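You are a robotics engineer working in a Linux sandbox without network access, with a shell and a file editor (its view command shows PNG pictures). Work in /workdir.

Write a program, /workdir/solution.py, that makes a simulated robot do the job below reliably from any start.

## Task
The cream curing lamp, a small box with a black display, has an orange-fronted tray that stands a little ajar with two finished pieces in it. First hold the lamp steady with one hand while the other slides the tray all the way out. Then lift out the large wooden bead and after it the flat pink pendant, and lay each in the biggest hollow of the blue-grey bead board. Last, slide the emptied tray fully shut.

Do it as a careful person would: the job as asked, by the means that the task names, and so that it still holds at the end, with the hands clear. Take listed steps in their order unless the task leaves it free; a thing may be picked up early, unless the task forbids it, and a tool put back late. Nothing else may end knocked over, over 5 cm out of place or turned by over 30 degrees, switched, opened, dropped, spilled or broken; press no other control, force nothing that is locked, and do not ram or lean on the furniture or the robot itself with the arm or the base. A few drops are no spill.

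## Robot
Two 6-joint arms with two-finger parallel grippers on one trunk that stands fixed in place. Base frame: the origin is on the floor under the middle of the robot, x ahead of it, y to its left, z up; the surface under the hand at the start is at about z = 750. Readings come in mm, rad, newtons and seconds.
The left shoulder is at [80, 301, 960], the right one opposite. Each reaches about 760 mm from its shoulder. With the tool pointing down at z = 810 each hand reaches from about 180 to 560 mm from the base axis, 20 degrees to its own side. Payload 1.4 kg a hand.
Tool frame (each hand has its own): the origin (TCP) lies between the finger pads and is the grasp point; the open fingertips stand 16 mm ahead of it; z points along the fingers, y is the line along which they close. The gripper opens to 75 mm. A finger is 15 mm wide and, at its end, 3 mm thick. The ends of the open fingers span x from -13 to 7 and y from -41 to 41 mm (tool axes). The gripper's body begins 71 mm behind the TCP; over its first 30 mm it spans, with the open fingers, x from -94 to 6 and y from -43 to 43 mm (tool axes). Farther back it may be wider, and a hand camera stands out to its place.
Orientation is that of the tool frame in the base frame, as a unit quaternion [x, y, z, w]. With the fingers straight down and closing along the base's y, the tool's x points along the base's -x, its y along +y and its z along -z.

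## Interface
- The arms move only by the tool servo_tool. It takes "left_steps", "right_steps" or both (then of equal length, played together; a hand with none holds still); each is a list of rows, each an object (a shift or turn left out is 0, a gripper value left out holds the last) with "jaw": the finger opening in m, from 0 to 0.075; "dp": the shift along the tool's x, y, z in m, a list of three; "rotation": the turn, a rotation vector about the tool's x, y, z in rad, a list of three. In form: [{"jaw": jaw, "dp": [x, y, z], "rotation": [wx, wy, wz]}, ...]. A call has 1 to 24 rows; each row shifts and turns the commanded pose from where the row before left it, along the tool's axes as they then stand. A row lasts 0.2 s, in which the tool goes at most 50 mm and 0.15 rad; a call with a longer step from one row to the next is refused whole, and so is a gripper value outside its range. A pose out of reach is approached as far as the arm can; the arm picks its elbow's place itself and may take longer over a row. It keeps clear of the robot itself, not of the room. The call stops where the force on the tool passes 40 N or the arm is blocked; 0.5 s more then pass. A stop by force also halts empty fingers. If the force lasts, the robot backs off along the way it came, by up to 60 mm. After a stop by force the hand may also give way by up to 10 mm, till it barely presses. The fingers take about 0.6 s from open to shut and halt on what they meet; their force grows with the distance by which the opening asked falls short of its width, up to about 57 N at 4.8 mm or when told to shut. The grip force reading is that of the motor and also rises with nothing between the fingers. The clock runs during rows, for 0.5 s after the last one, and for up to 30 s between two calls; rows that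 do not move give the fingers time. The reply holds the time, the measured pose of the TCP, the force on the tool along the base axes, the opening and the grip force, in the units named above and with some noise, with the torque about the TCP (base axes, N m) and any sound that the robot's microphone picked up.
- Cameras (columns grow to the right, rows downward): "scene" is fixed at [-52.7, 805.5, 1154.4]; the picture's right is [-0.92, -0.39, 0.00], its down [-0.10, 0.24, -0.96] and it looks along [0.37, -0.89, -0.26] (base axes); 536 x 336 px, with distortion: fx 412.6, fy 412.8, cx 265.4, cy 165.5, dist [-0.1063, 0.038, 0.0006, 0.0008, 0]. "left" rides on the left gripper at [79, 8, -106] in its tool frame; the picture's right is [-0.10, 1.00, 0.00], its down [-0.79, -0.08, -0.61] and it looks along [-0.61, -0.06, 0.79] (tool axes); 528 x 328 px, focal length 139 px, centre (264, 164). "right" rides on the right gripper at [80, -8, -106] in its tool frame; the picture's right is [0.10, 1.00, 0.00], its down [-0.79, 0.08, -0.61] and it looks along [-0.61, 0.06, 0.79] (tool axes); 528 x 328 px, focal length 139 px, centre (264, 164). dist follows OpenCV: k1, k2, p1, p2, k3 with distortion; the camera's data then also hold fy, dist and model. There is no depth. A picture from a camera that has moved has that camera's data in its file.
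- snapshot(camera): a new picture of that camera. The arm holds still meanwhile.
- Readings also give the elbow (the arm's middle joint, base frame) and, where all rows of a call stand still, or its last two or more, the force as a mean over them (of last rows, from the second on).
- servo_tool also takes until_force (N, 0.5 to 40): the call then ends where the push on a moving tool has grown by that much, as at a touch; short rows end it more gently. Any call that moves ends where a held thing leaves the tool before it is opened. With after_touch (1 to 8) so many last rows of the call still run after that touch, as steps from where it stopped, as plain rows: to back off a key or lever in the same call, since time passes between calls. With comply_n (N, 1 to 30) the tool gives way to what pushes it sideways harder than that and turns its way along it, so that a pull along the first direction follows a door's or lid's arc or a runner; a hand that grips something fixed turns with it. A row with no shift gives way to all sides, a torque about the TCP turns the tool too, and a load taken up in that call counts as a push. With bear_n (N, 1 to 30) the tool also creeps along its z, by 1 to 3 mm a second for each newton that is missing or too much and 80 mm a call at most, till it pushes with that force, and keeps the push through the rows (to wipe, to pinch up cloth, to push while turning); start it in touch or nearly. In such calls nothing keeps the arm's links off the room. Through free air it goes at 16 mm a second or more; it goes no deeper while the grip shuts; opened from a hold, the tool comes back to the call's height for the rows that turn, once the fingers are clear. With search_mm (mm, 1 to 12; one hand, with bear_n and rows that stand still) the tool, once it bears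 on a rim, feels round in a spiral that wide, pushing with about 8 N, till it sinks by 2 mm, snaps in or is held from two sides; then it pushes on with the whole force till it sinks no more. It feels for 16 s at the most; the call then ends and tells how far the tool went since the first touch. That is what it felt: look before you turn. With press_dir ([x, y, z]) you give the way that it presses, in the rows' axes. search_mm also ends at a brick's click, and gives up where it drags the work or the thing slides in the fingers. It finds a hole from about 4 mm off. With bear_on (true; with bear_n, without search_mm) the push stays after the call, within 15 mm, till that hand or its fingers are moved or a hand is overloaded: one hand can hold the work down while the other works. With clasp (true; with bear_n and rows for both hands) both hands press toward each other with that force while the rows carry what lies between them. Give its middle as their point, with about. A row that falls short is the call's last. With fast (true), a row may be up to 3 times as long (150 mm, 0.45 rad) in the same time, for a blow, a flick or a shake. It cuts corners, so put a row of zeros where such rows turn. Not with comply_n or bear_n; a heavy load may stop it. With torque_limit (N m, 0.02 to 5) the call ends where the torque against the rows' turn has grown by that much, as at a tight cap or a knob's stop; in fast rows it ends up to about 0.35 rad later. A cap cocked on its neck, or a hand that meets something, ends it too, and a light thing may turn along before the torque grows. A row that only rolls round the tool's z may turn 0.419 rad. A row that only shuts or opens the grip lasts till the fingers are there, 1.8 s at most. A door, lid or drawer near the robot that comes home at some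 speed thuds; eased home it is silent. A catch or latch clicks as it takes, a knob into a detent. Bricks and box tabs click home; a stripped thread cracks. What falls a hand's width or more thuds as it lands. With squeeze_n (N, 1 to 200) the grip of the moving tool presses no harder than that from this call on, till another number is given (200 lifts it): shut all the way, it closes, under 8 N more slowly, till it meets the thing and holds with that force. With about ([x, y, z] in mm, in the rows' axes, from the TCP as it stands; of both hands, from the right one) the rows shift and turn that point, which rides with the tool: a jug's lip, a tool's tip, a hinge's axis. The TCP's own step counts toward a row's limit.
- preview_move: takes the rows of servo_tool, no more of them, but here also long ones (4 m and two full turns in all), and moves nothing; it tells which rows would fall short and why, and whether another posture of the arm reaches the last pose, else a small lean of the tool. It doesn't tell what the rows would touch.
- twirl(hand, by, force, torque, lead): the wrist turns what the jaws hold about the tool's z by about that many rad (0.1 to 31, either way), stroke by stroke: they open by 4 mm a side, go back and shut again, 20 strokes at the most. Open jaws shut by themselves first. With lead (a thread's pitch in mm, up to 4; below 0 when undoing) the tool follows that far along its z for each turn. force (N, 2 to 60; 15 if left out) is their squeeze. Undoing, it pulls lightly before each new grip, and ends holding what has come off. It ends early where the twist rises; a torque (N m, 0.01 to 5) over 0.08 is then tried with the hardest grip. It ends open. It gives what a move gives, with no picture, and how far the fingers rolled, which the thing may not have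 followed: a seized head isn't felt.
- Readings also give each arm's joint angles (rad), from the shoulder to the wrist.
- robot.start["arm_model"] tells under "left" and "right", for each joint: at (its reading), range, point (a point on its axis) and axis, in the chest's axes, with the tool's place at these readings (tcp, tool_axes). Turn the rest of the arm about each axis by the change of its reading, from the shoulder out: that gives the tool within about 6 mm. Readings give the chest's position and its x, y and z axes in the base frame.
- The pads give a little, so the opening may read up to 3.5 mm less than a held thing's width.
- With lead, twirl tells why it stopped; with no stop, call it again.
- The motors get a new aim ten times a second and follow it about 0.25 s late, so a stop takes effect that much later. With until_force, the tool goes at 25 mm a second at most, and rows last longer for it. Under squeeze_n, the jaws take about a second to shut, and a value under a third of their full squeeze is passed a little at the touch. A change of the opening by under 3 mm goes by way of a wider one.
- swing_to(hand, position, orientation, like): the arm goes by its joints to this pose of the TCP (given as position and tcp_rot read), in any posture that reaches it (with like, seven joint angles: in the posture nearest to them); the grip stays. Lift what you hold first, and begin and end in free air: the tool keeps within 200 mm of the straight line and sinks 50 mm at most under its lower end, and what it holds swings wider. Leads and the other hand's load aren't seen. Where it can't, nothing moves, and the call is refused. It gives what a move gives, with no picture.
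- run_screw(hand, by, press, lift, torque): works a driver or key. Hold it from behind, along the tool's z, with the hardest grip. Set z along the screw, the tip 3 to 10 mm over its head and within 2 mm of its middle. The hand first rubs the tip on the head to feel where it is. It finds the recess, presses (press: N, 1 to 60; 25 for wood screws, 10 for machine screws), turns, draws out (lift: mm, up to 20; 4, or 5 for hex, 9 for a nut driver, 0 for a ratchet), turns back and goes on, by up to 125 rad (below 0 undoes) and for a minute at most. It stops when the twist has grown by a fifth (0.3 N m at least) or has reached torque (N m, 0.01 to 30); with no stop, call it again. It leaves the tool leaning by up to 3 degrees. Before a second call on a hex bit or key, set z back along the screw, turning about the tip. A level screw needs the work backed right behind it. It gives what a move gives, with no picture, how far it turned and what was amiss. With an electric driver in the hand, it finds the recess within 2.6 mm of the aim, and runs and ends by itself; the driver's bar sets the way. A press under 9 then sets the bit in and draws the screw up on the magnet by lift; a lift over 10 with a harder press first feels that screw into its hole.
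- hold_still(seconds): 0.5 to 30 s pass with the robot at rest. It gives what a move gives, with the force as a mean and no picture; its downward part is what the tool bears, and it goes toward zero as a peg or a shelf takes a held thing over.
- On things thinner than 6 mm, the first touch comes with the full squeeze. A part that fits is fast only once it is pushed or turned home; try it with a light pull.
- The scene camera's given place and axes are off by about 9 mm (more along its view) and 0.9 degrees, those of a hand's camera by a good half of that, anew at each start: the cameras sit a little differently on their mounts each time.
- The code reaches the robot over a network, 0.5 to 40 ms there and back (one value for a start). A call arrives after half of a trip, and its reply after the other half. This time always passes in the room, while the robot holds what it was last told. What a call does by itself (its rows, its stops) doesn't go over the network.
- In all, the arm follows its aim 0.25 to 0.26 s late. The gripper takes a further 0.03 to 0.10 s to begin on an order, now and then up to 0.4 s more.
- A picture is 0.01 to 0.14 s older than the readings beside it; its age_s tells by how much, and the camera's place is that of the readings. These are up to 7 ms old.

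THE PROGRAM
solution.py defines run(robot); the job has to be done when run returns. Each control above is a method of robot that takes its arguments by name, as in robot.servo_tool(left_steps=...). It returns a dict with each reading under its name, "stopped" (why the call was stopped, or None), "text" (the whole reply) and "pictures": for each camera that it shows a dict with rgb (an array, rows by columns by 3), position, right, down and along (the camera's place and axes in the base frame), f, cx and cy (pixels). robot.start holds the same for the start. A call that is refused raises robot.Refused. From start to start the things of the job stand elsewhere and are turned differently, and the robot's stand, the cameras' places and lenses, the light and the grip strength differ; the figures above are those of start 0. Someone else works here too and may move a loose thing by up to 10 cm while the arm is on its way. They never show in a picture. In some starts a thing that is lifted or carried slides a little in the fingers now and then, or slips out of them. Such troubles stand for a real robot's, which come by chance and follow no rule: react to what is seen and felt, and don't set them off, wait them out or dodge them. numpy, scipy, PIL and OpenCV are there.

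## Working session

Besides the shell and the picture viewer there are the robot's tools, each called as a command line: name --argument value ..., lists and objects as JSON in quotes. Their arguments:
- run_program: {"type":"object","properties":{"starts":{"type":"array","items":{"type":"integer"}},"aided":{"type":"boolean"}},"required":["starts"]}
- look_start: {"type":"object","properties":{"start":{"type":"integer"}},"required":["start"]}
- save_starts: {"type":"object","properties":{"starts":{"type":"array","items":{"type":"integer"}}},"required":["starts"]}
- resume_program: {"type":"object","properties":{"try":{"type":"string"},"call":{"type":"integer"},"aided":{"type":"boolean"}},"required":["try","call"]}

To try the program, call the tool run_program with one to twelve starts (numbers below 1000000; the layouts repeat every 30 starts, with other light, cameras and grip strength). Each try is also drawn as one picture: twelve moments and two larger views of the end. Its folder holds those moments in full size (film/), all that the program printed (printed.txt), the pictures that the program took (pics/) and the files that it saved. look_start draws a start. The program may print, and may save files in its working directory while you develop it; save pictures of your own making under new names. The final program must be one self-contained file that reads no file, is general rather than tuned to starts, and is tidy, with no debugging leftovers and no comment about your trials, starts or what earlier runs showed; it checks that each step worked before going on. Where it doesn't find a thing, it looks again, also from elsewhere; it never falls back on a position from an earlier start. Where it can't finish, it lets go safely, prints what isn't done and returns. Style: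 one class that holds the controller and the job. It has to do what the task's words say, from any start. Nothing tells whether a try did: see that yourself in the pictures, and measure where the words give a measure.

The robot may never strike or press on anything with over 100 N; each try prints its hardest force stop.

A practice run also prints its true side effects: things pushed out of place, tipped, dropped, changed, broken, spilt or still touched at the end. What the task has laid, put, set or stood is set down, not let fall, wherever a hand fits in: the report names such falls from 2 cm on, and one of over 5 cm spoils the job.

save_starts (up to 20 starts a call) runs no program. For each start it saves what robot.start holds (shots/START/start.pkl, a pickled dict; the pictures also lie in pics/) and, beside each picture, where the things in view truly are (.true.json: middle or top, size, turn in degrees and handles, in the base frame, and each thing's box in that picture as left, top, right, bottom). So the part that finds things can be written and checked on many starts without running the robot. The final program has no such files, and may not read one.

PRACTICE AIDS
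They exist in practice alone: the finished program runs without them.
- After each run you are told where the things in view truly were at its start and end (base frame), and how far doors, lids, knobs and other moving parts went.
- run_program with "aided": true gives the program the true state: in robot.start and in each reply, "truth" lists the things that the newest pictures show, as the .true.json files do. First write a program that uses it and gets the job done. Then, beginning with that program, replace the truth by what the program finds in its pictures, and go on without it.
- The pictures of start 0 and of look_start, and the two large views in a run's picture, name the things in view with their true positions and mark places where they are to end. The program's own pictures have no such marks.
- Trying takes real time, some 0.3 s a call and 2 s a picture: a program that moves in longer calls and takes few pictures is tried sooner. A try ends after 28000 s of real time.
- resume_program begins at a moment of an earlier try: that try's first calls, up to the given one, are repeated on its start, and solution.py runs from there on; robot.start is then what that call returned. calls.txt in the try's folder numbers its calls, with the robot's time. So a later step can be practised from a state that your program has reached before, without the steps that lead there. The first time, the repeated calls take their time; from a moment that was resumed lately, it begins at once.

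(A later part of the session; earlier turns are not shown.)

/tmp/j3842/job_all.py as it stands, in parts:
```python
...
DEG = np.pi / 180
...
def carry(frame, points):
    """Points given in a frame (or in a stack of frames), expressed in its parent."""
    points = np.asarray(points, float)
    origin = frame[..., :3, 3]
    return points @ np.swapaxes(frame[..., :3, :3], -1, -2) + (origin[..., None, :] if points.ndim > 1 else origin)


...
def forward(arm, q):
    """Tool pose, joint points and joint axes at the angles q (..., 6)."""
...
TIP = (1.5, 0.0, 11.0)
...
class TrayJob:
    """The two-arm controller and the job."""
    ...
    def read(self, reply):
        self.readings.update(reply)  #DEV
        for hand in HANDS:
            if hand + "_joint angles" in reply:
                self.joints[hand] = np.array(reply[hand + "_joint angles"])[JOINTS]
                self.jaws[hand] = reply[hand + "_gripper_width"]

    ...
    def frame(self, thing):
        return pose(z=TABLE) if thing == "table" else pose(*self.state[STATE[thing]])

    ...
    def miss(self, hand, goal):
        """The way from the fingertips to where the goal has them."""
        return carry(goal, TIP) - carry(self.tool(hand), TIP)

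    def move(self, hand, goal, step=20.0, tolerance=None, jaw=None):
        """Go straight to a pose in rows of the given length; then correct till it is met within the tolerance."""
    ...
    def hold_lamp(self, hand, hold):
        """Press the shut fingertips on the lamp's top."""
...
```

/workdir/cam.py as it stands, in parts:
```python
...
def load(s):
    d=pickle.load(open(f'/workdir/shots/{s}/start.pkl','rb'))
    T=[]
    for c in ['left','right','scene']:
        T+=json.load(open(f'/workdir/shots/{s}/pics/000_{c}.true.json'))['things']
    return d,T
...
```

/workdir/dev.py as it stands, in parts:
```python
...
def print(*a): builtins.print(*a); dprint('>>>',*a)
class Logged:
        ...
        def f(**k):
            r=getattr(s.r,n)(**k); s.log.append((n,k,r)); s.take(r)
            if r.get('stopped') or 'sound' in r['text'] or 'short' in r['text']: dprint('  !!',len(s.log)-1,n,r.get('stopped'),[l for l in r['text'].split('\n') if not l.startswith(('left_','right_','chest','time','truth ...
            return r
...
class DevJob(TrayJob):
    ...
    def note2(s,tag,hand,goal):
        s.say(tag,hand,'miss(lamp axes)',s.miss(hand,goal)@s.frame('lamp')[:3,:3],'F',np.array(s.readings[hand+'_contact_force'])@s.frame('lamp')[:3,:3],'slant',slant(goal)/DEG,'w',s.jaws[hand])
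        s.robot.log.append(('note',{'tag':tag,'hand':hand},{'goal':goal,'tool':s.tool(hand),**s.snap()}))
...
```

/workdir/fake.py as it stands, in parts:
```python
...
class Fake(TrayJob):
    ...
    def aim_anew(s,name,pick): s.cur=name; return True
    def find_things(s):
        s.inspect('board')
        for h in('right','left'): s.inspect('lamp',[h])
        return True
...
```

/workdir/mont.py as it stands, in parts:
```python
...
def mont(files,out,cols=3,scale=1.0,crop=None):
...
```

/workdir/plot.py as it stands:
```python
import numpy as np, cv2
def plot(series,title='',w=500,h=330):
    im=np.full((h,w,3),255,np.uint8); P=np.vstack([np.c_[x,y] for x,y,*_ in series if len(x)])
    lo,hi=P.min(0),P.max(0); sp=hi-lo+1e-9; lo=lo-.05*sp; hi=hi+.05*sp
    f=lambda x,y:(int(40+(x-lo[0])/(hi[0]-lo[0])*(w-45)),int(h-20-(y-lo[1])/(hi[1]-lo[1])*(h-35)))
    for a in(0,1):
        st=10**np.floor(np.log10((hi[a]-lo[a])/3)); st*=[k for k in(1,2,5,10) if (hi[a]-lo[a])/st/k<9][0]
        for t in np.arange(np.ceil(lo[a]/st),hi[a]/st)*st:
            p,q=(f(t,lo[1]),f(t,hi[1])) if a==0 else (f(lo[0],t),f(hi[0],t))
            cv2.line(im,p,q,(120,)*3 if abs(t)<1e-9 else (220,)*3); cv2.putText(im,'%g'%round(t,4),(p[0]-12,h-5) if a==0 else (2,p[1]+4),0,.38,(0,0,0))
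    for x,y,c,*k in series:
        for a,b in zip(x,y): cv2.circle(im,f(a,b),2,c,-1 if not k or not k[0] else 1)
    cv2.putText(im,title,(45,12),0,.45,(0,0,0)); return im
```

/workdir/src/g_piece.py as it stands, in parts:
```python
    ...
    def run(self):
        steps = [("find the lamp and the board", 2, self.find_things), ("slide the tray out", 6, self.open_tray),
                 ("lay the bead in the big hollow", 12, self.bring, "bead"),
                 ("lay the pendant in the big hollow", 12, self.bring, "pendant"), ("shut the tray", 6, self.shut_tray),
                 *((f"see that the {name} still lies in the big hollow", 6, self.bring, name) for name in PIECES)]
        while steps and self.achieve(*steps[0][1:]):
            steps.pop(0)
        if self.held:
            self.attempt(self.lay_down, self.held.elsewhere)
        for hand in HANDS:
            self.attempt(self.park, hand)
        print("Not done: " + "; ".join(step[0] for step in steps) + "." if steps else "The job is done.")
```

```bash
cd /workdir; python3 - <<'E'
s=open('fake.py').read()
s=s.replace("    def find_things(s):","""    def hold_lamp(s,hand,hold):
        try: TrayJob.hold_lamp(s,hand,hold)
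        except RuntimeError as e:
            if 'rest on' not in str(e): raise
            s.move(hand,s.frame('lamp')@hold)
    def find_things(s):""")
open('fake.py','w').write(s)
E
export OMP_NUM_THREADS=1; (timeout 560 python3 fake.py $(seq 0 14) > /tmp/f1.txt 2>&1 &) ; timeout 560 python3 fake.py $(seq 15 29) > /tmp/f2.txt 2>&1; sleep 15; cat /tmp/f1.txt /tmp/f2.txt | sed 's/The job is done.//' | tr -s ' ' | paste -sd' ' | sed 's/blind \([0-9]*\) /blind \1\n/g' | cut -c1-330
```

```text
0   calls 93 t207 cpu10 gap 40 frame 18 | plan 1.3 right 0.1; direc right 3.3 0.6 0.5 0.5; direc right 5.2 0.4 0.2 0.4; shut 0.7 left; shut 5.0 right; blind 6
1   calls 92 t227 cpu10 gap 42 frame 85 | plan 1.0 left 0.3; direc left 0.5 0.4 0.5 0.5; direc left 0.8 0.3 1.9 0.5; shut 9.0 left; shut 10.7 right; blind 9
2   calls 89 t205 cpu10 gap 47 frame 24 | plan 0.3 left 0.2; direc right 0.5 0.3 0.1 0.3; direc right 0.9 0.3 0.2 0.3; shut 0.4 left; shut 10.4 right; blind 7
3   calls 85 t175 cpu9 gap 45 frame 67 | plan 0.4 left 0.2; direc left 0.2 0.4 0.5 0.5; direc left 1.2 0.4 1.3 0.6; shut 0.4 left; shut 81.0 right; blind 8
4   calls 85 t195 cpu10 gap 44 frame 19 | plan 0.4 left 0.2; direc right 0.0 0.1 0.0 0.1; direc right 1.0 0.2 0.3 0.1; shut 0.4 left; shut 0.8 right; blind 8
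5   calls 91 t221 cpu10 gap 46 frame 18 | plan 1.3 left 0.1; direc right 0.8 0.3 0.2 0.3; direc right 1.0 0.2 1.6 -0.1; shut 1.5 left; shut 14.5 right; blind 6
6   calls 87 t196 cpu10 gap 44 frame 79 | plan 0.3 right 0.1; direc right 0.2 0.1 0.0 0.1; direc right 0.9 0.3 0.2 0.3; shut 0.9 left; shut 0.5 right; blind 7
7   calls 126 t280 cpu14 gap 50 frame 73 | plan 3.0 left 0.7; relay left 0.2 0.1 0.0 0.1; direc right 0.3 0.4 0.3 0.4; relay left 0.8 0.3 0.1 0.3; direc right 0.3 0.4 1.1 0.5; shut 0.4 left; shut 2.0 right; blind 8
8   calls 89 t212 cpu11 gap 45 frame 66 | plan 0.4 right 0.2; direc right 0.2 0.2 0.1 0.2; direc right 0.9 0.3 0.2 0.3; shut 0.8 left; shut 0.6 right; blind 7
9   calls 85 t187 cpu10 gap 46 frame 22 | plan 0.2 right 0.1; direc right 0.5 -0.0 0.0 -0.0; direc right 0.8 0.3 0.2 0.3; shut 0.8 left; shut 0.5 right; blind 6
10   calls 88 t203 cpu10 gap 47 frame 21 | plan 0.6 left 0.3; direc right 0.0 0.1 0.0 0.1; direc right 1.3 0.2 0.1 0.2; shut 0.6 left; shut 0.4 right; blind 8
11   calls 86 t194 cpu10 gap 43 frame 20 | plan 0.2 right 0.1; direc right 0.9 0.3 0.1 0.3; direc right 0.8 0.3 0.1 0.3; shut 0.9 left; shut 0.6 right; blind 8
12   calls 135 t310 cpu14 gap 44 frame 81 | plan 2.6 left 0.6; relay left 0.2 0.2 0.1 0.2; direc right 0.1 0.3 0.1 0.3; relay left 0.9 0.3 0.1 0.3; direc right 0.3 0.4 0.2 0.4; shut 0.5 left; shut 11.2 right; blind 9
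13   calls 130 t289 cpu13 gap 43 frame 80 | plan 0.3 left 0.1; relay left 0.1 0.1 0.0 0.1; direc right 0.3 0.1 0.2 0.1; relay left 1.0 0.2 0.1 0.2; direc right 0.1 0.3 0.4 0.3; shut 0.7 left; shut 121.8 right; blind 9
14   calls 92 t214 cpu10 gap 39 frame 85 | plan 0.9 right 0.2; direc right 1.9 0.3 0.8 0.4; direc right 0.9 0.4 1.2 0.6; shut 0.6 left; shut 0.6 right; blind 7
15   calls 91 t215 cpu10 gap 46 frame 18 | plan 0.2 left 0.1; direc right 1.2 0.4 0.2 0.4; direc right 0.8 0.3 0.2 0.3; shut 0.5 left; shut 13.8 right; blind 7
16   calls 91 t217 cpu11 gap 39 frame 85 | plan 2.3 right 0.3; direc right 4.4 0.6 0.5 0.5; direc right 2.0 0.4 0.2 0.4; shut 0.5 left; shut 0.8 right; blind 7
17   calls 92 t218 cpu10 gap 46 frame 20 | plan 0.2 left 0.1; direc right 0.7 0.4 0.2 0.4; direc right 0.9 0.3 0.3 0.4; shut 0.5 left; shut 17.4 right; blind 7
18   calls 90 t213 cpu10 gap 51 frame 85 | plan 1.3 right 0.3; direc left 0.5 0.4 0.6 0.5; direc right 0.9 0.4 0.2 0.4; shut 0.5 left; shut 0.6 right; blind 7
19   calls 86 t193 cpu11 gap 40 frame 85 | plan 1.6 right 0.2; direc right 1.1 0.5 0.2 0.4; direc right 1.0 0.4 0.2 0.3; shut 0.5 left; shut 0.7 right; blind 6
20   calls 86 t198 cpu10 gap 46 frame 28 | plan 0.2 left 0.1; direc right 0.3 0.1 0.0 0.1; direc right 0.8 0.2 0.1 0.1; shut 0.6 left; shut 4.7 right; blind 8
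21   calls 82 t172 cpu10 gap 42 frame 41 | plan 0.2 right 0.1; direc right 0.4 0.4 0.7 0.5; direc right 1.0 0.4 1.2 0.6; shut 3.9 left; shut 0.5 right; blind 7
22   calls 94 t223 cpu11 gap 43 frame 29 | plan 0.4 left 0.2; direc right 0.4 0.2 0.1 0.2; direc right 0.8 0.2 0.2 0.2; shut 0.6 left; shut 2.5 right; blind 8
23   calls 93 t219 cpu11 gap 43 frame 8 | plan 0.4 left 0.2; direc right 0.4 0.1 0.2 -0.0; direc right 1.2 0.1 6.0 -0.1; shut 0.7 left; shut 3.1 right; blind 8
24   calls 91 t215 cpu10 gap 43 frame 33 | plan 0.2 left 0.1; direc left 0.2 0.3 0.1 0.3; direc left 1.2 0.4 0.4 0.4; shut 0.5 left; shut 59.2 right; blind 7
25   calls 93 t225 cpu11 gap 43 frame 85 | plan 2.5 left 0.6; direc right 3.2 0.6 0.5 0.5; direc right 5.1 0.5 0.2 0.4; shut 0.5 left; shut 1.0 right; blind 7
26   calls 93 t224 cpu11 gap 44 frame 28 | plan 0.3 right 0.1; direc right 0.3 0.1 0.0 0.1; direc right 0.8 0.3 0.2 0.3; shut 0.5 left; shut 0.5 right; blind 7
27   calls 94 t220 cpu11 gap 45 frame 20 | plan 0.2 left 0.1; direc right 0.6 0.3 0.2 0.3; direc right 0.8 0.2 0.5 0.2; shut 0.6 left; shut 12.9 right; blind 7
28   calls 88 t213 cpu10 gap 45 frame 85 | plan 2.9 left 0.6; direc right 1.3 0.5 0.2 0.4; direc right 2.4 0.4 0.2 0.4; shut 0.5 left; shut 0.9 right; blind 6
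29   calls 91 t216 cpu11 gap 45 frame 67 | plan 0.2 right 0.1; direc right 0.1 0.1 0.0 0.1; direc right 0.9 0.3 0.2 0.3; shut 0.6 left; shut 0.5 right; blind 7
```

run_program --starts '[27,0,20,1]' --aided true

```text
start 27: the program ran to its end; ended at 240 s after 119 calls; force stops 0; side effects: none; picture: runs/017_start27/film.png
truly, at the start (base frame, mm): uv resin lamp middle [322.0, -11.0, 790.0], turned 153.0 degrees; uv lamp tray middle [341.0, 27.0, 768.0], slid to 20.0 (shut 0.0, open 95.0); large wooden bead middle [361.0, 17.0, 771.0], turned 153.0 degrees; near bead board big well top [274.0, -395.0, 754.0], turned -180.0 degrees; resin pendant middle [325.0, 29.0, 766.0], turned 153.0 degrees; uv lamp start key middle [300.0, 34.0, 829.0], slid to -0.0 (shut 0.0, open 2.0); uv resin lamp plug middle [281.0, -137.0, 771.0], turned -134.0 degrees; white triangle scoop middle [368.0, -307.0, 770.0], turned 26.0 degrees; uv resin lamp cord middle [303.0, -133.0, 770.0]; near bead board middle [274.0, -350.0, 757.0], turned -180.0 degrees; clear elastic spool middle [175.0, -332.0, 770.0], turned 180.0 degrees; metal bangle middle [555.0, -117.0, 753.0], turned -135.0 degrees; cleaner start key middle [660.0, -224.0, 801.0], slid to -0.0 (shut 0.0, open 2.0); pouch drawstring middle [211.0, -540.0, 753.0]; long steel tweezers middle [530.0, -531.0, 780.0], turned 2.0 degrees; resin pendant middle [613.0, -41.0, 752.0], turned -105.0 degrees
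truly, at the end (base frame, mm): uv resin lamp middle [322.0, -11.0, 790.0], turned 153.0 degrees; uv lamp tray middle [332.0, 9.0, 768.0], slid to -0.0 (shut 0.0, open 95.0); large wooden bead middle [295.0, -395.0, 761.0], turned 119.0 degrees; near bead board big well top [274.0, -395.0, 754.0], turned -180.0 degrees; resin pendant middle [252.0, -398.0, 756.0], turned 150.0 degrees; near bead board middle [274.0, -350.0, 757.0], turned -180.0 degrees; clear elastic spool middle [175.0, -332.0, 770.0], turned 180.0 degrees; pouch drawstring middle [211.0, -540.0, 753.0]; white triangle scoop middle [368.0, -307.0, 770.0], turned 26.0 degrees; hair claw jaw middle [142.0, -532.0, 767.0], turned to -0.0 degrees (shut 0.0, open 38.0); orange segment hair claw middle [144.0, -530.0, 757.0], turned -135.0 degrees; cotton drawstring pouch middle [143.0, -543.0, 752.0], its own corners [[133.0, -467.0, 756.0], [65.0, -538.0, 756.0], [144.0, -616.0, 750.0], [211.0, -556.0, 752.0]], 100% lying open; pouch drawstring middle [124.0, -614.0, 752.0]; uv resin lamp plug middle [281.0, -137.0, 771.0], turned -134.0 degrees; long steel tweezers middle [530.0, -531.0, 780.0], turned 2.0 degrees; brown bead strand middle [177.0, -673.0, 760.0]
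truly, parts that move: uv lamp tray slides from 0 (shut) to 95 (open) mm: 20 at the start, -0 to 95 on the way, -0 at the end; uv lamp start key slides from 0 (shut) to 2 (open) mm: -0 at the start, -0 to -0 on the way, -0 at the end; cleaner start key slides from 0 (shut) to 2 (open) mm: -0 at the start, -0 to -0 on the way, -0 at the end; tweezer arm turns from 0 (shut) to 8 (open) degrees: -0 at the start, -0 to -0 on the way, -0 at the end; hair claw jaw turns from 0 (shut) to 38 (open) degrees: -0 at the start, -0 to -0 on the way, -0 at the end; dial turns from 0 (shut) to 355 (open) degrees: 0 at the start, 0 to 0 on the way, 0 at the end
The job is done.

start 0: the program ran to its end; ended at 272 s after 150 calls; force stops 0; side effects: none; picture: runs/017_start0/film.png
truly, at the start (base frame, mm): uv resin lamp middle [414.0, 198.0, 790.0], turned -105.0 degrees; uv lamp tray middle [374.0, 209.0, 768.0], slid to 20.0 (shut 0.0, open 95.0); large wooden bead middle [379.0, 230.0, 771.0], turned -106.0 degrees; near bead board big well top [577.0, -124.0, 754.0], turned -109.0 degrees; resin pendant middle [375.0, 193.0, 766.0], turned -106.0 degrees; uv lamp start key middle [375.0, 167.0, 829.0], slid to -0.0 (shut 0.0, open 2.0); uv resin lamp plug middle [488.0, 317.0, 771.0], turned -94.0 degrees; uv resin lamp cord middle [481.0, 290.0, 763.0]; white triangle scoop middle [526.0, -6.0, 770.0], turned 97.0 degrees; near bead board middle [535.0, -109.0, 757.0], turned -109.0 degrees; resin pendant middle [563.0, 354.0, 752.0], turned -60.0 degrees; clear elastic spool middle [485.0, -196.0, 770.0], turned -110.0 degrees; metal bangle middle [575.0, 260.0, 753.0], turned -90.0 degrees; resin pendant middle [573.0, 389.0, 752.0],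 turned -85.0 degrees
truly, at the end (base frame, mm): uv resin lamp middle [414.0, 198.0, 790.0], turned -105.0 degrees; uv lamp tray middle [393.0, 204.0, 768.0], slid to -0.0 (shut 0.0, open 95.0); large wooden bead middle [571.0, -143.0, 761.0], turned -164.0 degrees; near bead board big well top [577.0, -124.0, 754.0], turned -109.0 degrees; resin pendant middle [583.0, -108.0, 756.0], turned -162.0 degrees; uv lamp start key middle [375.0, 167.0, 829.0], slid to -0.0 (shut 0.0, open 2.0); uv resin lamp plug middle [488.0, 317.0, 771.0], turned -94.0 degrees; uv resin lamp cord middle [481.0, 290.0, 763.0]; lid middle [555.0, -475.0, 815.0], turned -90.0 degrees; resin pendant middle [563.0, 354.0, 752.0], turned -60.0 degrees; resin pendant middle [573.0, 389.0, 752.0], turned -85.0 degrees; lid middle [555.0, -550.0, 815.0], turned -90.0 degrees; jar of blue pony beads middle [555.0, -475.0, 784.0], turned -90.0 degrees; clear elastic spool middle [485.0, -196.0, 770.0], turned -110.0 degrees; jar of lilac round beads middle [555.0, -550.0, 784.0], turned -90.0 degrees; metal bangle middle [575.0, 260.0, 753.0], turned -90.0 degrees
truly, parts that move: uv lamp tray slides from 0 (shut) to 95 (open) mm: 20 at the start, -0 to 95 on the way, -0 at the end; uv lamp start key slides from 0 (shut) to 2 (open) mm: -0 at the start, -0 to -0 on the way, -0 at the end; dial turns from 0 (shut) to 355 (open) degrees: 0 at the start, 0 to 0 on the way, 0 at the end; hair claw jaw turns from 0 (shut) to 38 (open) degrees: -0 at the start, -0 to -0 on the way, -0 at the end; cleaner start key slides from 0 (shut) to 2 (open) mm: -0 at the start, -0 to -0 on the way, -0 at the end; cleaner lid turns from 0 (shut) to 102 (open) degrees: -0 at the start, -0 to -0 on the way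, -0 at the end; tweezer arm turns from 0 (shut) to 8 (open) degrees: -0 at the start, -0 to -0 on the way, -0 at the end
Trouble: the right arm could not follow its way.
Trouble: the right hand was stopped: stopped in row 3 (right hand): the held thing left the tool; the commanded pose is now the measured one.
Trouble: the pendant slipped out of the fingers.
The job is done.

start 20: the program ran to its end; ended at 222 s after 111 calls; force stops 0; side effects: none; picture: runs/017_start20/film.png
truly, at the start (base frame, mm): uv resin lamp middle [330.0, -59.0, 790.0], turned 159.0 degrees; uv lamp tray middle [345.0, -20.0, 768.0], slid to 20.0 (shut 0.0, open 95.0); large wooden bead middle [366.0, -27.0, 771.0], turned 159.0 degrees; near bead board big well top [307.0, -316.0, 754.0], turned -34.0 degrees; resin pendant middle [329.0, -19.0, 766.0], turned 159.0 degrees; uv lamp start key middle [303.0, -17.0, 829.0], slid to -0.0 (shut 0.0, open 2.0); uv resin lamp plug middle [301.0, -185.0, 771.0], turned -125.0 degrees; uv resin lamp cord middle [313.0, -179.0, 774.0]; near bead board middle [282.0, -353.0, 757.0], turned -34.0 degrees; white triangle scoop middle [180.0, -336.0, 770.0], turned 172.0 degrees; clear elastic spool middle [354.0, -423.0, 770.0], turned -34.0 degrees; metal bangle middle [555.0, -117.0, 753.0], turned -135.0 degrees; cleaner start key middle [660.0, -224.0, 801.0], slid to -0.0 (shut 0.0, open 2.0); pouch drawstring middle [211.0, -540.0, 753.0]; long steel tweezers middle [530.0, -531.0, 780.0], turned 2.0 degrees; hair claw jaw middle [142.0, -532.0, 767.0], turned to -0.0 degrees (shut 0.0, open 38.0)
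truly, at the end (base frame, mm): uv resin lamp middle [330.0, -59.0, 790.0], turned 159.0 degrees; uv lamp tray middle [338.0, -38.0, 768.0], slid to 0.1 (shut 0.0, open 95.0); large wooden bead middle [326.0, -327.0, 761.0], turned 178.0 degrees; near bead board big well top [307.0, -316.0, 754.0], turned -34.0 degrees; resin pendant middle [289.0, -304.0, 756.0], turned 56.0 degrees; near bead board middle [282.0, -353.0, 757.0], turned -34.0 degrees; clear elastic spool middle [354.0, -423.0, 770.0], turned -34.0 degrees; white triangle scoop middle [180.0, -336.0, 770.0], turned 172.0 degrees; pouch drawstring middle [211.0, -540.0, 753.0]; hair claw jaw middle [142.0, -532.0, 767.0], turned to -0.0 degrees (shut 0.0, open 38.0); orange segment hair claw middle [144.0, -530.0, 757.0], turned -135.0 degrees; cotton drawstring pouch middle [143.0, -543.0, 752.0], its own corners [[133.0, -467.0, 756.0], [65.0, -538.0, 756.0], [144.0, -616.0, 750.0], [211.0, -556.0, 752.0]], 100% lying open; uv resin lamp plug middle [301.0, -185.0, 771.0], turned -125.0 degrees; uv resin lamp cord middle [313.0, -179.0, 774.0]; pouch drawstring middle [124.0, -614.0, 752.0]; long steel tweezers middle [530.0, -531.0, 780.0], turned 2.0 degrees
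truly, parts that move: uv lamp tray slides from 0 (shut) to 95 (open) mm: 20 at the start, 0.1 to 95 on the way, 0.1 at the end; uv lamp start key slides from 0 (shut) to 2 (open) mm: -0 at the start, -0 to -0 on the way, -0 at the end; cleaner start key slides from 0 (shut) to 2 (open) mm: -0 at the start, -0 to -0 on the way, -0 at the end; hair claw jaw turns from 0 (shut) to 38 (open) degrees: -0 at the start, -0 to -0 on the way, -0 at the end; tweezer arm turns from 0 (shut) to 8 (open) degrees: -0 at the start, -0 to -0 on the way, -0 at the end; cleaner lid turns from 0 (shut) to 102 (open) degrees: -0 at the start, -0 to -0 on the way, -0 at the end
The job is done.

start 1: the program ran to its end; ended at 285 s after 138 calls; force stops 0; side effects: none; picture: runs/017_start1/film.png
truly, at the start (base frame, mm): uv resin lamp middle [409.0, 104.0, 790.0], turned 88.0 degrees; uv lamp tray middle [451.0, 103.0, 768.0], slid to 20.0 (shut 0.0, open 95.0); large wooden bead middle [450.0, 81.0, 771.0], turned 88.0 degrees; near bead board big well top [441.0, -141.0, 754.0], turned 81.0 degrees; resin pendant middle [446.0, 118.0, 766.0], turned 88.0 degrees; uv lamp start key middle [440.0, 143.0, 829.0], slid to -0.0 (shut 0.0, open 2.0); uv resin lamp cord middle [306.0, 40.0, 778.0]; uv resin lamp plug middle [360.0, 6.0, 771.0], turned -90.0 degrees; clear elastic spool middle [518.0, -54.0, 770.0], turned 81.0 degrees; near bead board middle [485.0, -148.0, 757.0], turned 81.0 degrees; metal bangle middle [525.0, 210.0, 753.0], turned -90.0 degrees; resin pendant middle [513.0, 304.0, 752.0], turned -60.0 degrees; resin pendant middle [523.0, 339.0, 752.0], turned -85.0 degrees; white triangle scoop middle [512.0, -248.0, 770.0],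 turned -73.0 degrees
truly, at the end (base frame, mm): uv resin lamp middle [409.0, 104.0, 790.0], turned 88.0 degrees; uv lamp tray middle [431.0, 103.0, 768.0], slid to -0.0 (shut 0.0, open 95.0); large wooden bead middle [445.0, -124.0, 761.0], turned 118.0 degrees; near bead board big well top [441.0, -141.0, 754.0], turned 81.0 degrees; resin pendant middle [434.0, -171.0, 756.0], turned 59.0 degrees; lid middle [505.0, -525.0, 815.0], turned -90.0 degrees; jar of blue pony beads middle [505.0, -525.0, 784.0], turned -90.0 degrees; lid middle [505.0, -600.0, 815.0], turned -90.0 degrees; hair claw jaw middle [526.0, -376.0, 767.0], turned to -0.0 degrees (shut 0.0, open 38.0); uv lamp start key middle [440.0, 143.0, 829.0], slid to -0.0 (shut 0.0, open 2.0); resin pendant middle [523.0, 339.0, 752.0], turned -85.0 degrees; resin pendant middle [513.0, 304.0, 752.0], turned -60.0 degrees; orange segment hair claw middle [527.0, -373.0, 757.0], turned -90.0 degrees; cotton drawstring pouch middle [535.0, -383.0, 752.0], its own corners [[474.0, -336.0, 756.0], [476.0, -434.0, 756.0], [587.0, -434.0, 750.0], [592.0, -345.0, 752.0]], 100% lying open; dial middle [510.0, 620.0, 798.0], turned to 0.0 degrees (shut 0.0, open 355.0); jar of lilac round beads middle [505.0, -600.0, 784.0], turned -90.0 degrees
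truly, parts that move: uv lamp tray slides from 0 (shut) to 95 (open) mm: 20 at the start, -0 to 95 on the way, -0 at the end; uv lamp start key slides from 0 (shut) to 2 (open) mm: -0 at the start, -0 to -0 on the way, -0 at the end; dial turns from 0 (shut) to 355 (open) degrees: 0 at the start, 0 to 0 on the way, 0 at the end; hair claw jaw turns from 0 (shut) to 38 (open) degrees: -0 at the start, -0 to -0 on the way, -0 at the end; cleaner start key slides from 0 (shut) to 2 (open) mm: -0 at the start, -0 to -0 on the way, -0 at the end; cleaner lid turns from 0 (shut) to 102 (open) degrees: -0 at the start, -0 to -0 on the way, -0 at the end
The job is done.
```

```bash
cd /workdir; cat > sh.sh <<'E'
# brief log of a run
sed -e "s/ \['.*//" -e 's/miss(lamp axes) //' -e 's/ loop None//' runs/$1/dev.txt | cut -c1-${2:-150} | grep -v " see \|piece.* --"
E
sh sh.sh 017_start0 420; grep -h "pick\|lower\|gripped\|lay \|leaned\|under way\|hook\|hold" runs/017_start{27,20,1}/dev.txt | sed -e 's/miss(lamp axes) //' | cut -c1-100
```

```text
[25 t27] plan 1.4 right [11.4  6.4  3.1  0.5 -0.   0.1] [-3.4 36.4 94.6] 0.2
[31 t37] hold left [-0.2 -0.8  2.3] F [-0.6  2.2  5.3] slant 11.0 w 0.0
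[32 t37] bend right 22.1 0.1 [ 0.3 -0.1 -0.   0.1  0.   0. ]
[41 t48] hook right [ 0.5  0.7 -3. ] F [-0.2  1.2  1. ] slant 29.7 w 40.0
[43 t51] under way right [ 0.7 -5.3  1.4] F [-9.2  3.4 -1.8] slant 29.6 w 40.0
[46 t56] leaned right [0.5 0.8 2.3] F [-9.5  1.9 -2.7] slant 30.0 w 40.1
  !! 49 servo_tool None
>>> Trouble: the right arm could not follow its way.
[54 t65] bend right 9.8 0.1 [ 0.1 -0.2 -0.1 -0.   0.  -0. ]
[63 t77] piece left bead tray [ -23.3 -118.    14. ] err [-2.5  7.8 -8.6] 1
[64 t77] piece left pendant tray [  14.5 -115.6   14. ] loop 90.0 err [-4.   7.5 -3.5] 1
[65 t77] direct right 3.6 0.6 0.5 0.5
[70 t88] piece right bead tray [ -22.1 -117.9   14. ] err [-3.2  5.7 -8.7] 1
[74 t91] piece right bead tray [ -22.9 -117.1   14. ] err [-2.2  6.3 -8.7] 1
[83 t99] lower right [-1.1  1.6 -2.7] F [-6.7  2.1  0.6] slant 34.4 w 35.0
[85 t100] pick right [-1.8  1.8 -2.4] F [-1.6 -0.2 -0.5] slant 34.4 w 35.0
[87 t102] gripped right [-2.2  1.8 -3.2] F [ 2.  -1.3  0.1] slant 34.4 w 18.4
[100 t117] lower right [-0.   0.6 -2.8] F [ 1.2 -1.   1.6] slant 28.6 w 18.4
[102 t118] lay right [-0.1  1.1 -2.8] F [ 2.7 -4.2  0. ] slant 28.6 w 18.4
[110 t124] piece right bead big hollow [19.2 46.2  4. ] err [14.5 16.7 -6.7] 1
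[118 t132] piece left pendant tray [  16.2 -113.9   14. ] loop 90.0 err [-5.8  6.2 -3.6] 1
[119 t132] direct right 7.9 0.5 0.5 0.5
[124 t142] piece right pendant tray [  13.9 -114.    14. ] loop 80.0 err [-5.1  8.3 -3.7] 1
[128 t145] piece right pendant tray [  13.4 -113.    14. ] loop 90.0 err [-4.1  8.5 -3.7] 1
[132 t150] lower right [-0.1  1.9 -0.6] F [ 5.4 -1.1  2.3] slant 28.6 w 43.7
[134 t151] pick right [ 0.1  2.  -1.1] F [ 3.8 -0.7 -1. ] slant 28.6 w 43.7
[136 t152] gripped right [ 0.5  1.9 -1.3] F [ 0.7 -0.2 -0.6] slant 28.6 w 31.5
  !! 138 servo_tool stopped in row 3 (right hand): the held thing left the tool; the commanded pose is now the measured one ["right joints allow a turn about the tool's z of: [2.094, -1.92]", 'stopped in row 3 (right hand): the held thing left the tool; the commanded pose is now the measured one']
>>> Trouble: the right hand was stopped: stopped in row 3 (right hand): the held thing left the tool; the commanded pose is now the measured one.
>>> Trouble: the pendant slipped out of the fingers.
[148 t168] piece left pendant tray [  10.8 -116.5   14. ] loop 90.0 err [-6.5  6.4 -3.7] 1
[149 t168] direct right 6.6 0.5 0.5 0.5
[154 t179] piece right pendant tray [   9.1 -117.1   14. ] loop 90.0 err [-6.5  8.1 -3.7] 1
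[158 t181] piece right pendant tray [   8.8 -115.6   14. ] loop 80.0 err [-5.   8.1 -3.6] 1
[165 t191] lower right [-0.3 -0.3 -0.7] F [ 4.1 -2.4  3.4] slant 28.6 w 42.8
[167 t192] pick right [-0.5 -0.3 -1.8] F [ 5.2 -2.1  0.6] slant 28.6 w 42.8
[169 t194] gripped right [ 1.3 -0.7 -3.7] F [ 4.9 -1.4  1.1] slant 28.6 w 25.3
[181 t208] lower right [-1.1  0.1 -3.1] F [ 2.7 -4.5  2.1] slant 28.6 w 25.3
[183 t209] lay right [-0.  -0.3 -5.6] F [ 0.7 -0.5 -0.2] slant 28.6 w 25.3
[192 t220] piece right bead big hollow [20.  45.2  4. ] err [13.8 17.2 -6.3] 1
[193 t220] piece right pendant big hollow [-20.2  42.4   4. ] loop 40.0 err [11.1 21.5 -1.4] 1
[199 t232] shut plan 1.1 left [-42.9  41.5  -3.1  -0.   -0.3  -0.2   0.2]
[199 t232] shut plan 9.0 right [40.7 45.1 -3.1  0.4 -0.2 -0.1  0.3]
[205 t240] front left [ 1.9 -3.  -2.1] F [ 0.7 -0.4  2. ] slant 14.2 w 0.0
[209 t247] leaned left [-0.   0.2  0.2] F [-0.6 -4.3  1.4] slant 15.4 w 0.0
[212 t250] leaned left [-1.8  0.1  2.6] F [-0.3 -5.   1.6] slant 15.4 w 0.0
[223 t265] piece right bead big hollow [17.7 45.2  4. ] err [14.6 22.7 -6.2] 1
[229 t267] piece right bead big hollow [18.9 44.9  4. ] err [13.8 22.1 -6.1] 1
[230 t267] piece right pendant big hollow [-20.9  42.8   4. ] loop 30.0 err [11.3 25.8 -1.3] 1
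>>> The job is done.
[32 t53] hold right [-0.8  0.5  0.8] F [ 0.9  0.6 10.3] slant 6.5 w 0.0
[41 t62] hook left [ 0.6 -0.5 -1.1] F [ 0.3 -1.1  1.2] slant 3.5 w 40.1
[43 t64] under way left [-1.2 -2.6  2.1] F [-3.4  1.2 -0.1] slant 2.9 w 40.1
[46 t69] leaned left [ 2.3  2.4 -2.3] F [-3.  1. -1.] slant 1.7 w 40.1
[75 t108] lower right [-1.4 -1.3 -2.2] F [-0.2  4.4  1.2] slant 17.2 w 35.5
[77 t108] pick right [-0.9 -1.2 -0.8] F [-0.8  2.3 -0.1] slant 17.2 w 35.5
[79 t110] gripped right [-1.6 -2.1 -0.8] F [ 0.7 -2.3  0.3] slant 17.2 w 18.0
[92 t128] lower right [-0.6 -0.  -0.9] F [-0.   0.3  1.3] slant 17.2 w 18.0
[94 t128] lay right [-0.9 -0.  -0.9] F [ 0.2 -0.1 -0.4] slant 17.2 w 18.0
[124 t162] lower right [ 0.5  0.5 -1.2] F [1.1 1.7 1.9] slant 11.5 w 43.9
[126 t163] pick right [ 0.7  1.2 -1.7] F [ 0.9  2.5 -0.4] slant 11.5 w 47.0
[128 t166] gripped right [-0.3  1.3 -1.7] F [-1.   1.7  0.3] slant 11.5 w 25.9
[141 t183] lower right [-0.1  0.3 -1.3] F [0.9 0.1 1.6] slant 11.5 w 25.9
[143 t184] lay right [-0.1 -0.5 -1.3] F [0.7 0.6 2.2] slant 11.5 w 25.9
[167 t216] leaned left [ 0.2 -2.5  0.1] F [-0.5 -0.4  0. ] slant 19.2 w 0.0
[30 t52] hold right [0.6 0.7 3.1] F [-1.5 -0.4  8.7] slant 3.2 w 0.0
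[39 t61] hook left [ 0.3 -0.8 -0. ] F [ 1.4 -0.1  1.7] slant 6.4 w 40.0
[41 t63] under way left [-0.4 -2.6  1.2] F [-8.8  2.6 -1.7] slant 6.3 w 40.0
[44 t68] leaned left [-0.1  2.9 -0.3] F [ 2.7  1.8 -0.4] slant 6.1 w 40.0
[71 t103] lower right [ 1.1  1.6 -5.7] F [ 0.2 -0.7  1.7] slant 5.7 w 35.2
[73 t104] lower right [-0.3 -2.1 -0.8] F [0.7 3.3 0.8] slant 5.7 w 35.2
[75 t105] pick right [ 0.4 -2.7 -2. ] F [ 2.   3.8 -0.5] slant 5.7 w 35.2
[77 t107] gripped right [ 0.1 -1.1 -3.2] F [ 1.   4.2 -0.6] slant 5.7 w 18.0
[89 t123] lower right [ 1.5  0.8 -3. ] F [-0.3 -1.4  0.6] slant 5.7 w 18.0
[91 t124] lay right [ 1.9 -0.1 -3.3] F [2.5 0.4 1. ] slant 5.7 w 18.0
[119 t149] lower right [-0.6 -0.6  1.1] F [1.3 5.6 1.1] slant 11.5 w 43.6
[121 t150] pick right [-0.2 -0.7  1.1] F [0.9 2.8 0.3] slant 11.5 w 43.6
[123 t152] gripped right [-0.2 -0.7  1.1] F [ 1.7  2.7 -0.2] slant 11.5 w 25.6
[135 t168] lower right [ 0.8  0.3 -0.1] F [-0.7  0.7  1.4] slant 5.7 w 25.6
[137 t168] lay right [ 1.1 -0.4 -0.1] F [ 0.8  0.2 -0.4] slant 5.7 w 25.6
[161 t203] leaned left [-0.  -2.3 -0.3] F [ 3.9 -3.   1.3] slant 18.1 w 0.0
[35 t64] hold right [-0.3 -0.1  2. ] F [-2.9  3.5  6. ] slant 15.2 w 0.0
[46 t76] hook left [-0.4 -0.   2.4] F [-0.7 -1.4  1.6] slant 3.1 w 40.0
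[48 t78] under way left [ 0.4 -3.8  0.6] F [ 3.7 12.   0.4] slant 5.8 w 40.0
[51 t83] leaned left [1.1 0.6 0.8] F [2.2 9.3 0.2] slant 14.5 w 40.0
[83 t120] lower left [ 0.2  2.3 -2. ] F [1.6 5.9 0.9] slant 22.9 w 35.0
[85 t121] pick left [ 1.4  2.5 -3. ] F [ 1.7  5.3 -0.7] slant 22.9 w 35.0
[87 t122] gripped left [ 1.4  2.6 -1.4] F [-0.8  0.7 -0. ] slant 22.9 w 17.7
[100 t138] lower left [ 0.2 -0.7 -1.1] F [6.2 5.4 1.9] slant 28.6 w 17.7
[102 t139] lay left [ 2.1  1.6 -4. ] F [-5.9 -5.5  0.1] slant 28.6 w 17.7
[136 t184] lower left [ 1.8 -1.   0.2] F [2.5 3.4 0.8] slant 17.2 w 42.8
[138 t185] pick left [ 2.  -0.6 -0.4] F [-3.3 -7.8  1.4] slant 17.2 w 42.8
[140 t187] gripped left [ 2.3 -0.8  1. ] F [-0.4  0.4 -0.2] slant 17.2 w 25.8
[152 t200] lower left [-0.7 -0.1 -3.3] F [4.3 3.6 3.1] slant 34.4 w 25.8
[154 t202] lower left [ 0.2 -0.2 -1.9] F [1.2 1.5 4. ] slant 34.4 w 25.8
[156 t202] lower left [ 1.1 -0.8 -0.6] F [-3.2 -1.2  2.6] slant 34.4 w 25.8
[158 t203] lay left [ 1.3  1.3 -3.3] F [-3.  -0.7 -0.1] slant 34.4 w 25.8
[188 t256] leaned left [0.4 0.1 2.7] F [-0.5 -3.4 -0.3] slant 25.8 w 0.0
[191 t258] leaned left [ 1.6 -0.5  0.3] F [-0.6 -6.8 -1.5] slant 25.8 w 0.0
```

```bash
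cd /workdir; python3 - <<'E'
import pickle,numpy as np
np.set_printoptions(suppress=True,precision=2,linewidth=200)
log=pickle.load(open('runs/017_start0/log.pkl','rb'))
print(log[49][2]['text'][-700:]); print(len(log[49][1]['right_steps']),log[48][2]['right_joint angles'],log[49][2]['right_joint angles'])
print(np.array(log[0][2]['arm_model']['right']['range']))
E
cat > t30.py <<'E'
from offline import *
from plot import plot
d0=pickle.load(open('shots/0/start.pkl','rb')); J=TrayJob(SimpleNamespace(start=d0))
M=[dict(m,run=run) for run in sys.argv[1:] for m in pickle.load(open(f'runs/{run}/moves.pkl','rb'))]
ims=[]; rows=[]
for m in M:
    arm=J.arms[m['hand']]; T,pts,ax=forward(arm,m['q']); G=forward(arm,m['path'][-1])[0]
    m['reach']=np.linalg.norm(T[:2,3]-arm.base); m['e']=carry(T,TIP)-carry(G,TIP); m['d']=carry(G,TIP)-carry(forward(arm,m['q0'])[0],TIP)
    m['z']=carry(forward(arm,m['path'][-1]+m['off'])[0],TIP)[2]
if __name__=='__main__':
  for j in range(6):
    S={}
    for m in M:
        if m['slack'] or abs(m['s'][j])<1 or m['z']<850: continue
        S.setdefault(m['s'][j]>0,[]).append((m['reach'],np.clip((m['c']-m['q'])[j]/DEG,-2.5,2.5)))
    ims.append(plot([(*np.array(v).T,(220,0,0) if k else (0,0,220)) for k,v in S.items()],f'joint {j}'))
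  for name,f in(('down',lambda m:m['d'][2]<-3 and np.linalg.norm(m['d'][:2])<12 and m['z']>770),('up',lambda m:m['d'][2]>3 and np.linalg.norm(m['d'][:2])<12),('relax',lambda m:m['slack'])):
    A=np.array([(m['reach'],m['e'][2],abs(m['d'][2])) for m in M if f(m)])
    ims.append(plot([(*A[A[:,2]<20,:2].T,(220,0,0)),(*A[A[:,2]>=20,:2].T,(0,0,220))],name+' z error, red short'))
  mont(ims,'/tmp/a.png',3)
E
python3 t30.py 017_start{0,1,20,27}
```

```text
gles: [0.122, 0.771, 0.0, 1.332, 1.194, 1.452, 1.4]
left_elbow: [263.0, 274.9, 1148.9]
right_position: [252.2, 203.2, 844.1]
right_tcp_rot: [-0.572, 0.793, 0.165, 0.13]
right_contact_force: [-1.2, -1.9, -3.0]
right_torque: [-0.05, 0.0, -0.04]
right_gripper_width: 40.0
right_grasp_force: 0.1
right_joint angles: [1.166, 0.955, 0.0, 0.981, 0.805, 1.424, -0.054]
right_elbow: [153.1, -84.1, 1112.9]
right hand out of reach, approached as far as the arm can: row 6 (row 6: the arm would meet the other arm; short by 7.0 mm and 0.0 rad)
right joints allow a turn about the tool's z of: [2.094, 0.0]
chest position: [0.0, -0.1, 960.1]
chest axes: [[1.0, 0.0, 0.0001], [0.0, 1.0, 0.0], [-0.0001, 0.0, 1.0]]
7 [1.168, 0.99, 0.0, 1.087, 0.63, 1.426, -0.052] [1.166, 0.955, 0.0, 0.981, 0.805, 1.424, -0.054]
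[[-2.58  3.02]
 [-1.54  2.06]
 [ 0.    0.  ]
 [ 0.03  3.05]
 [-1.54  1.54]
 [ 0.03  3.11]
 [-2.06  2.06]]
```

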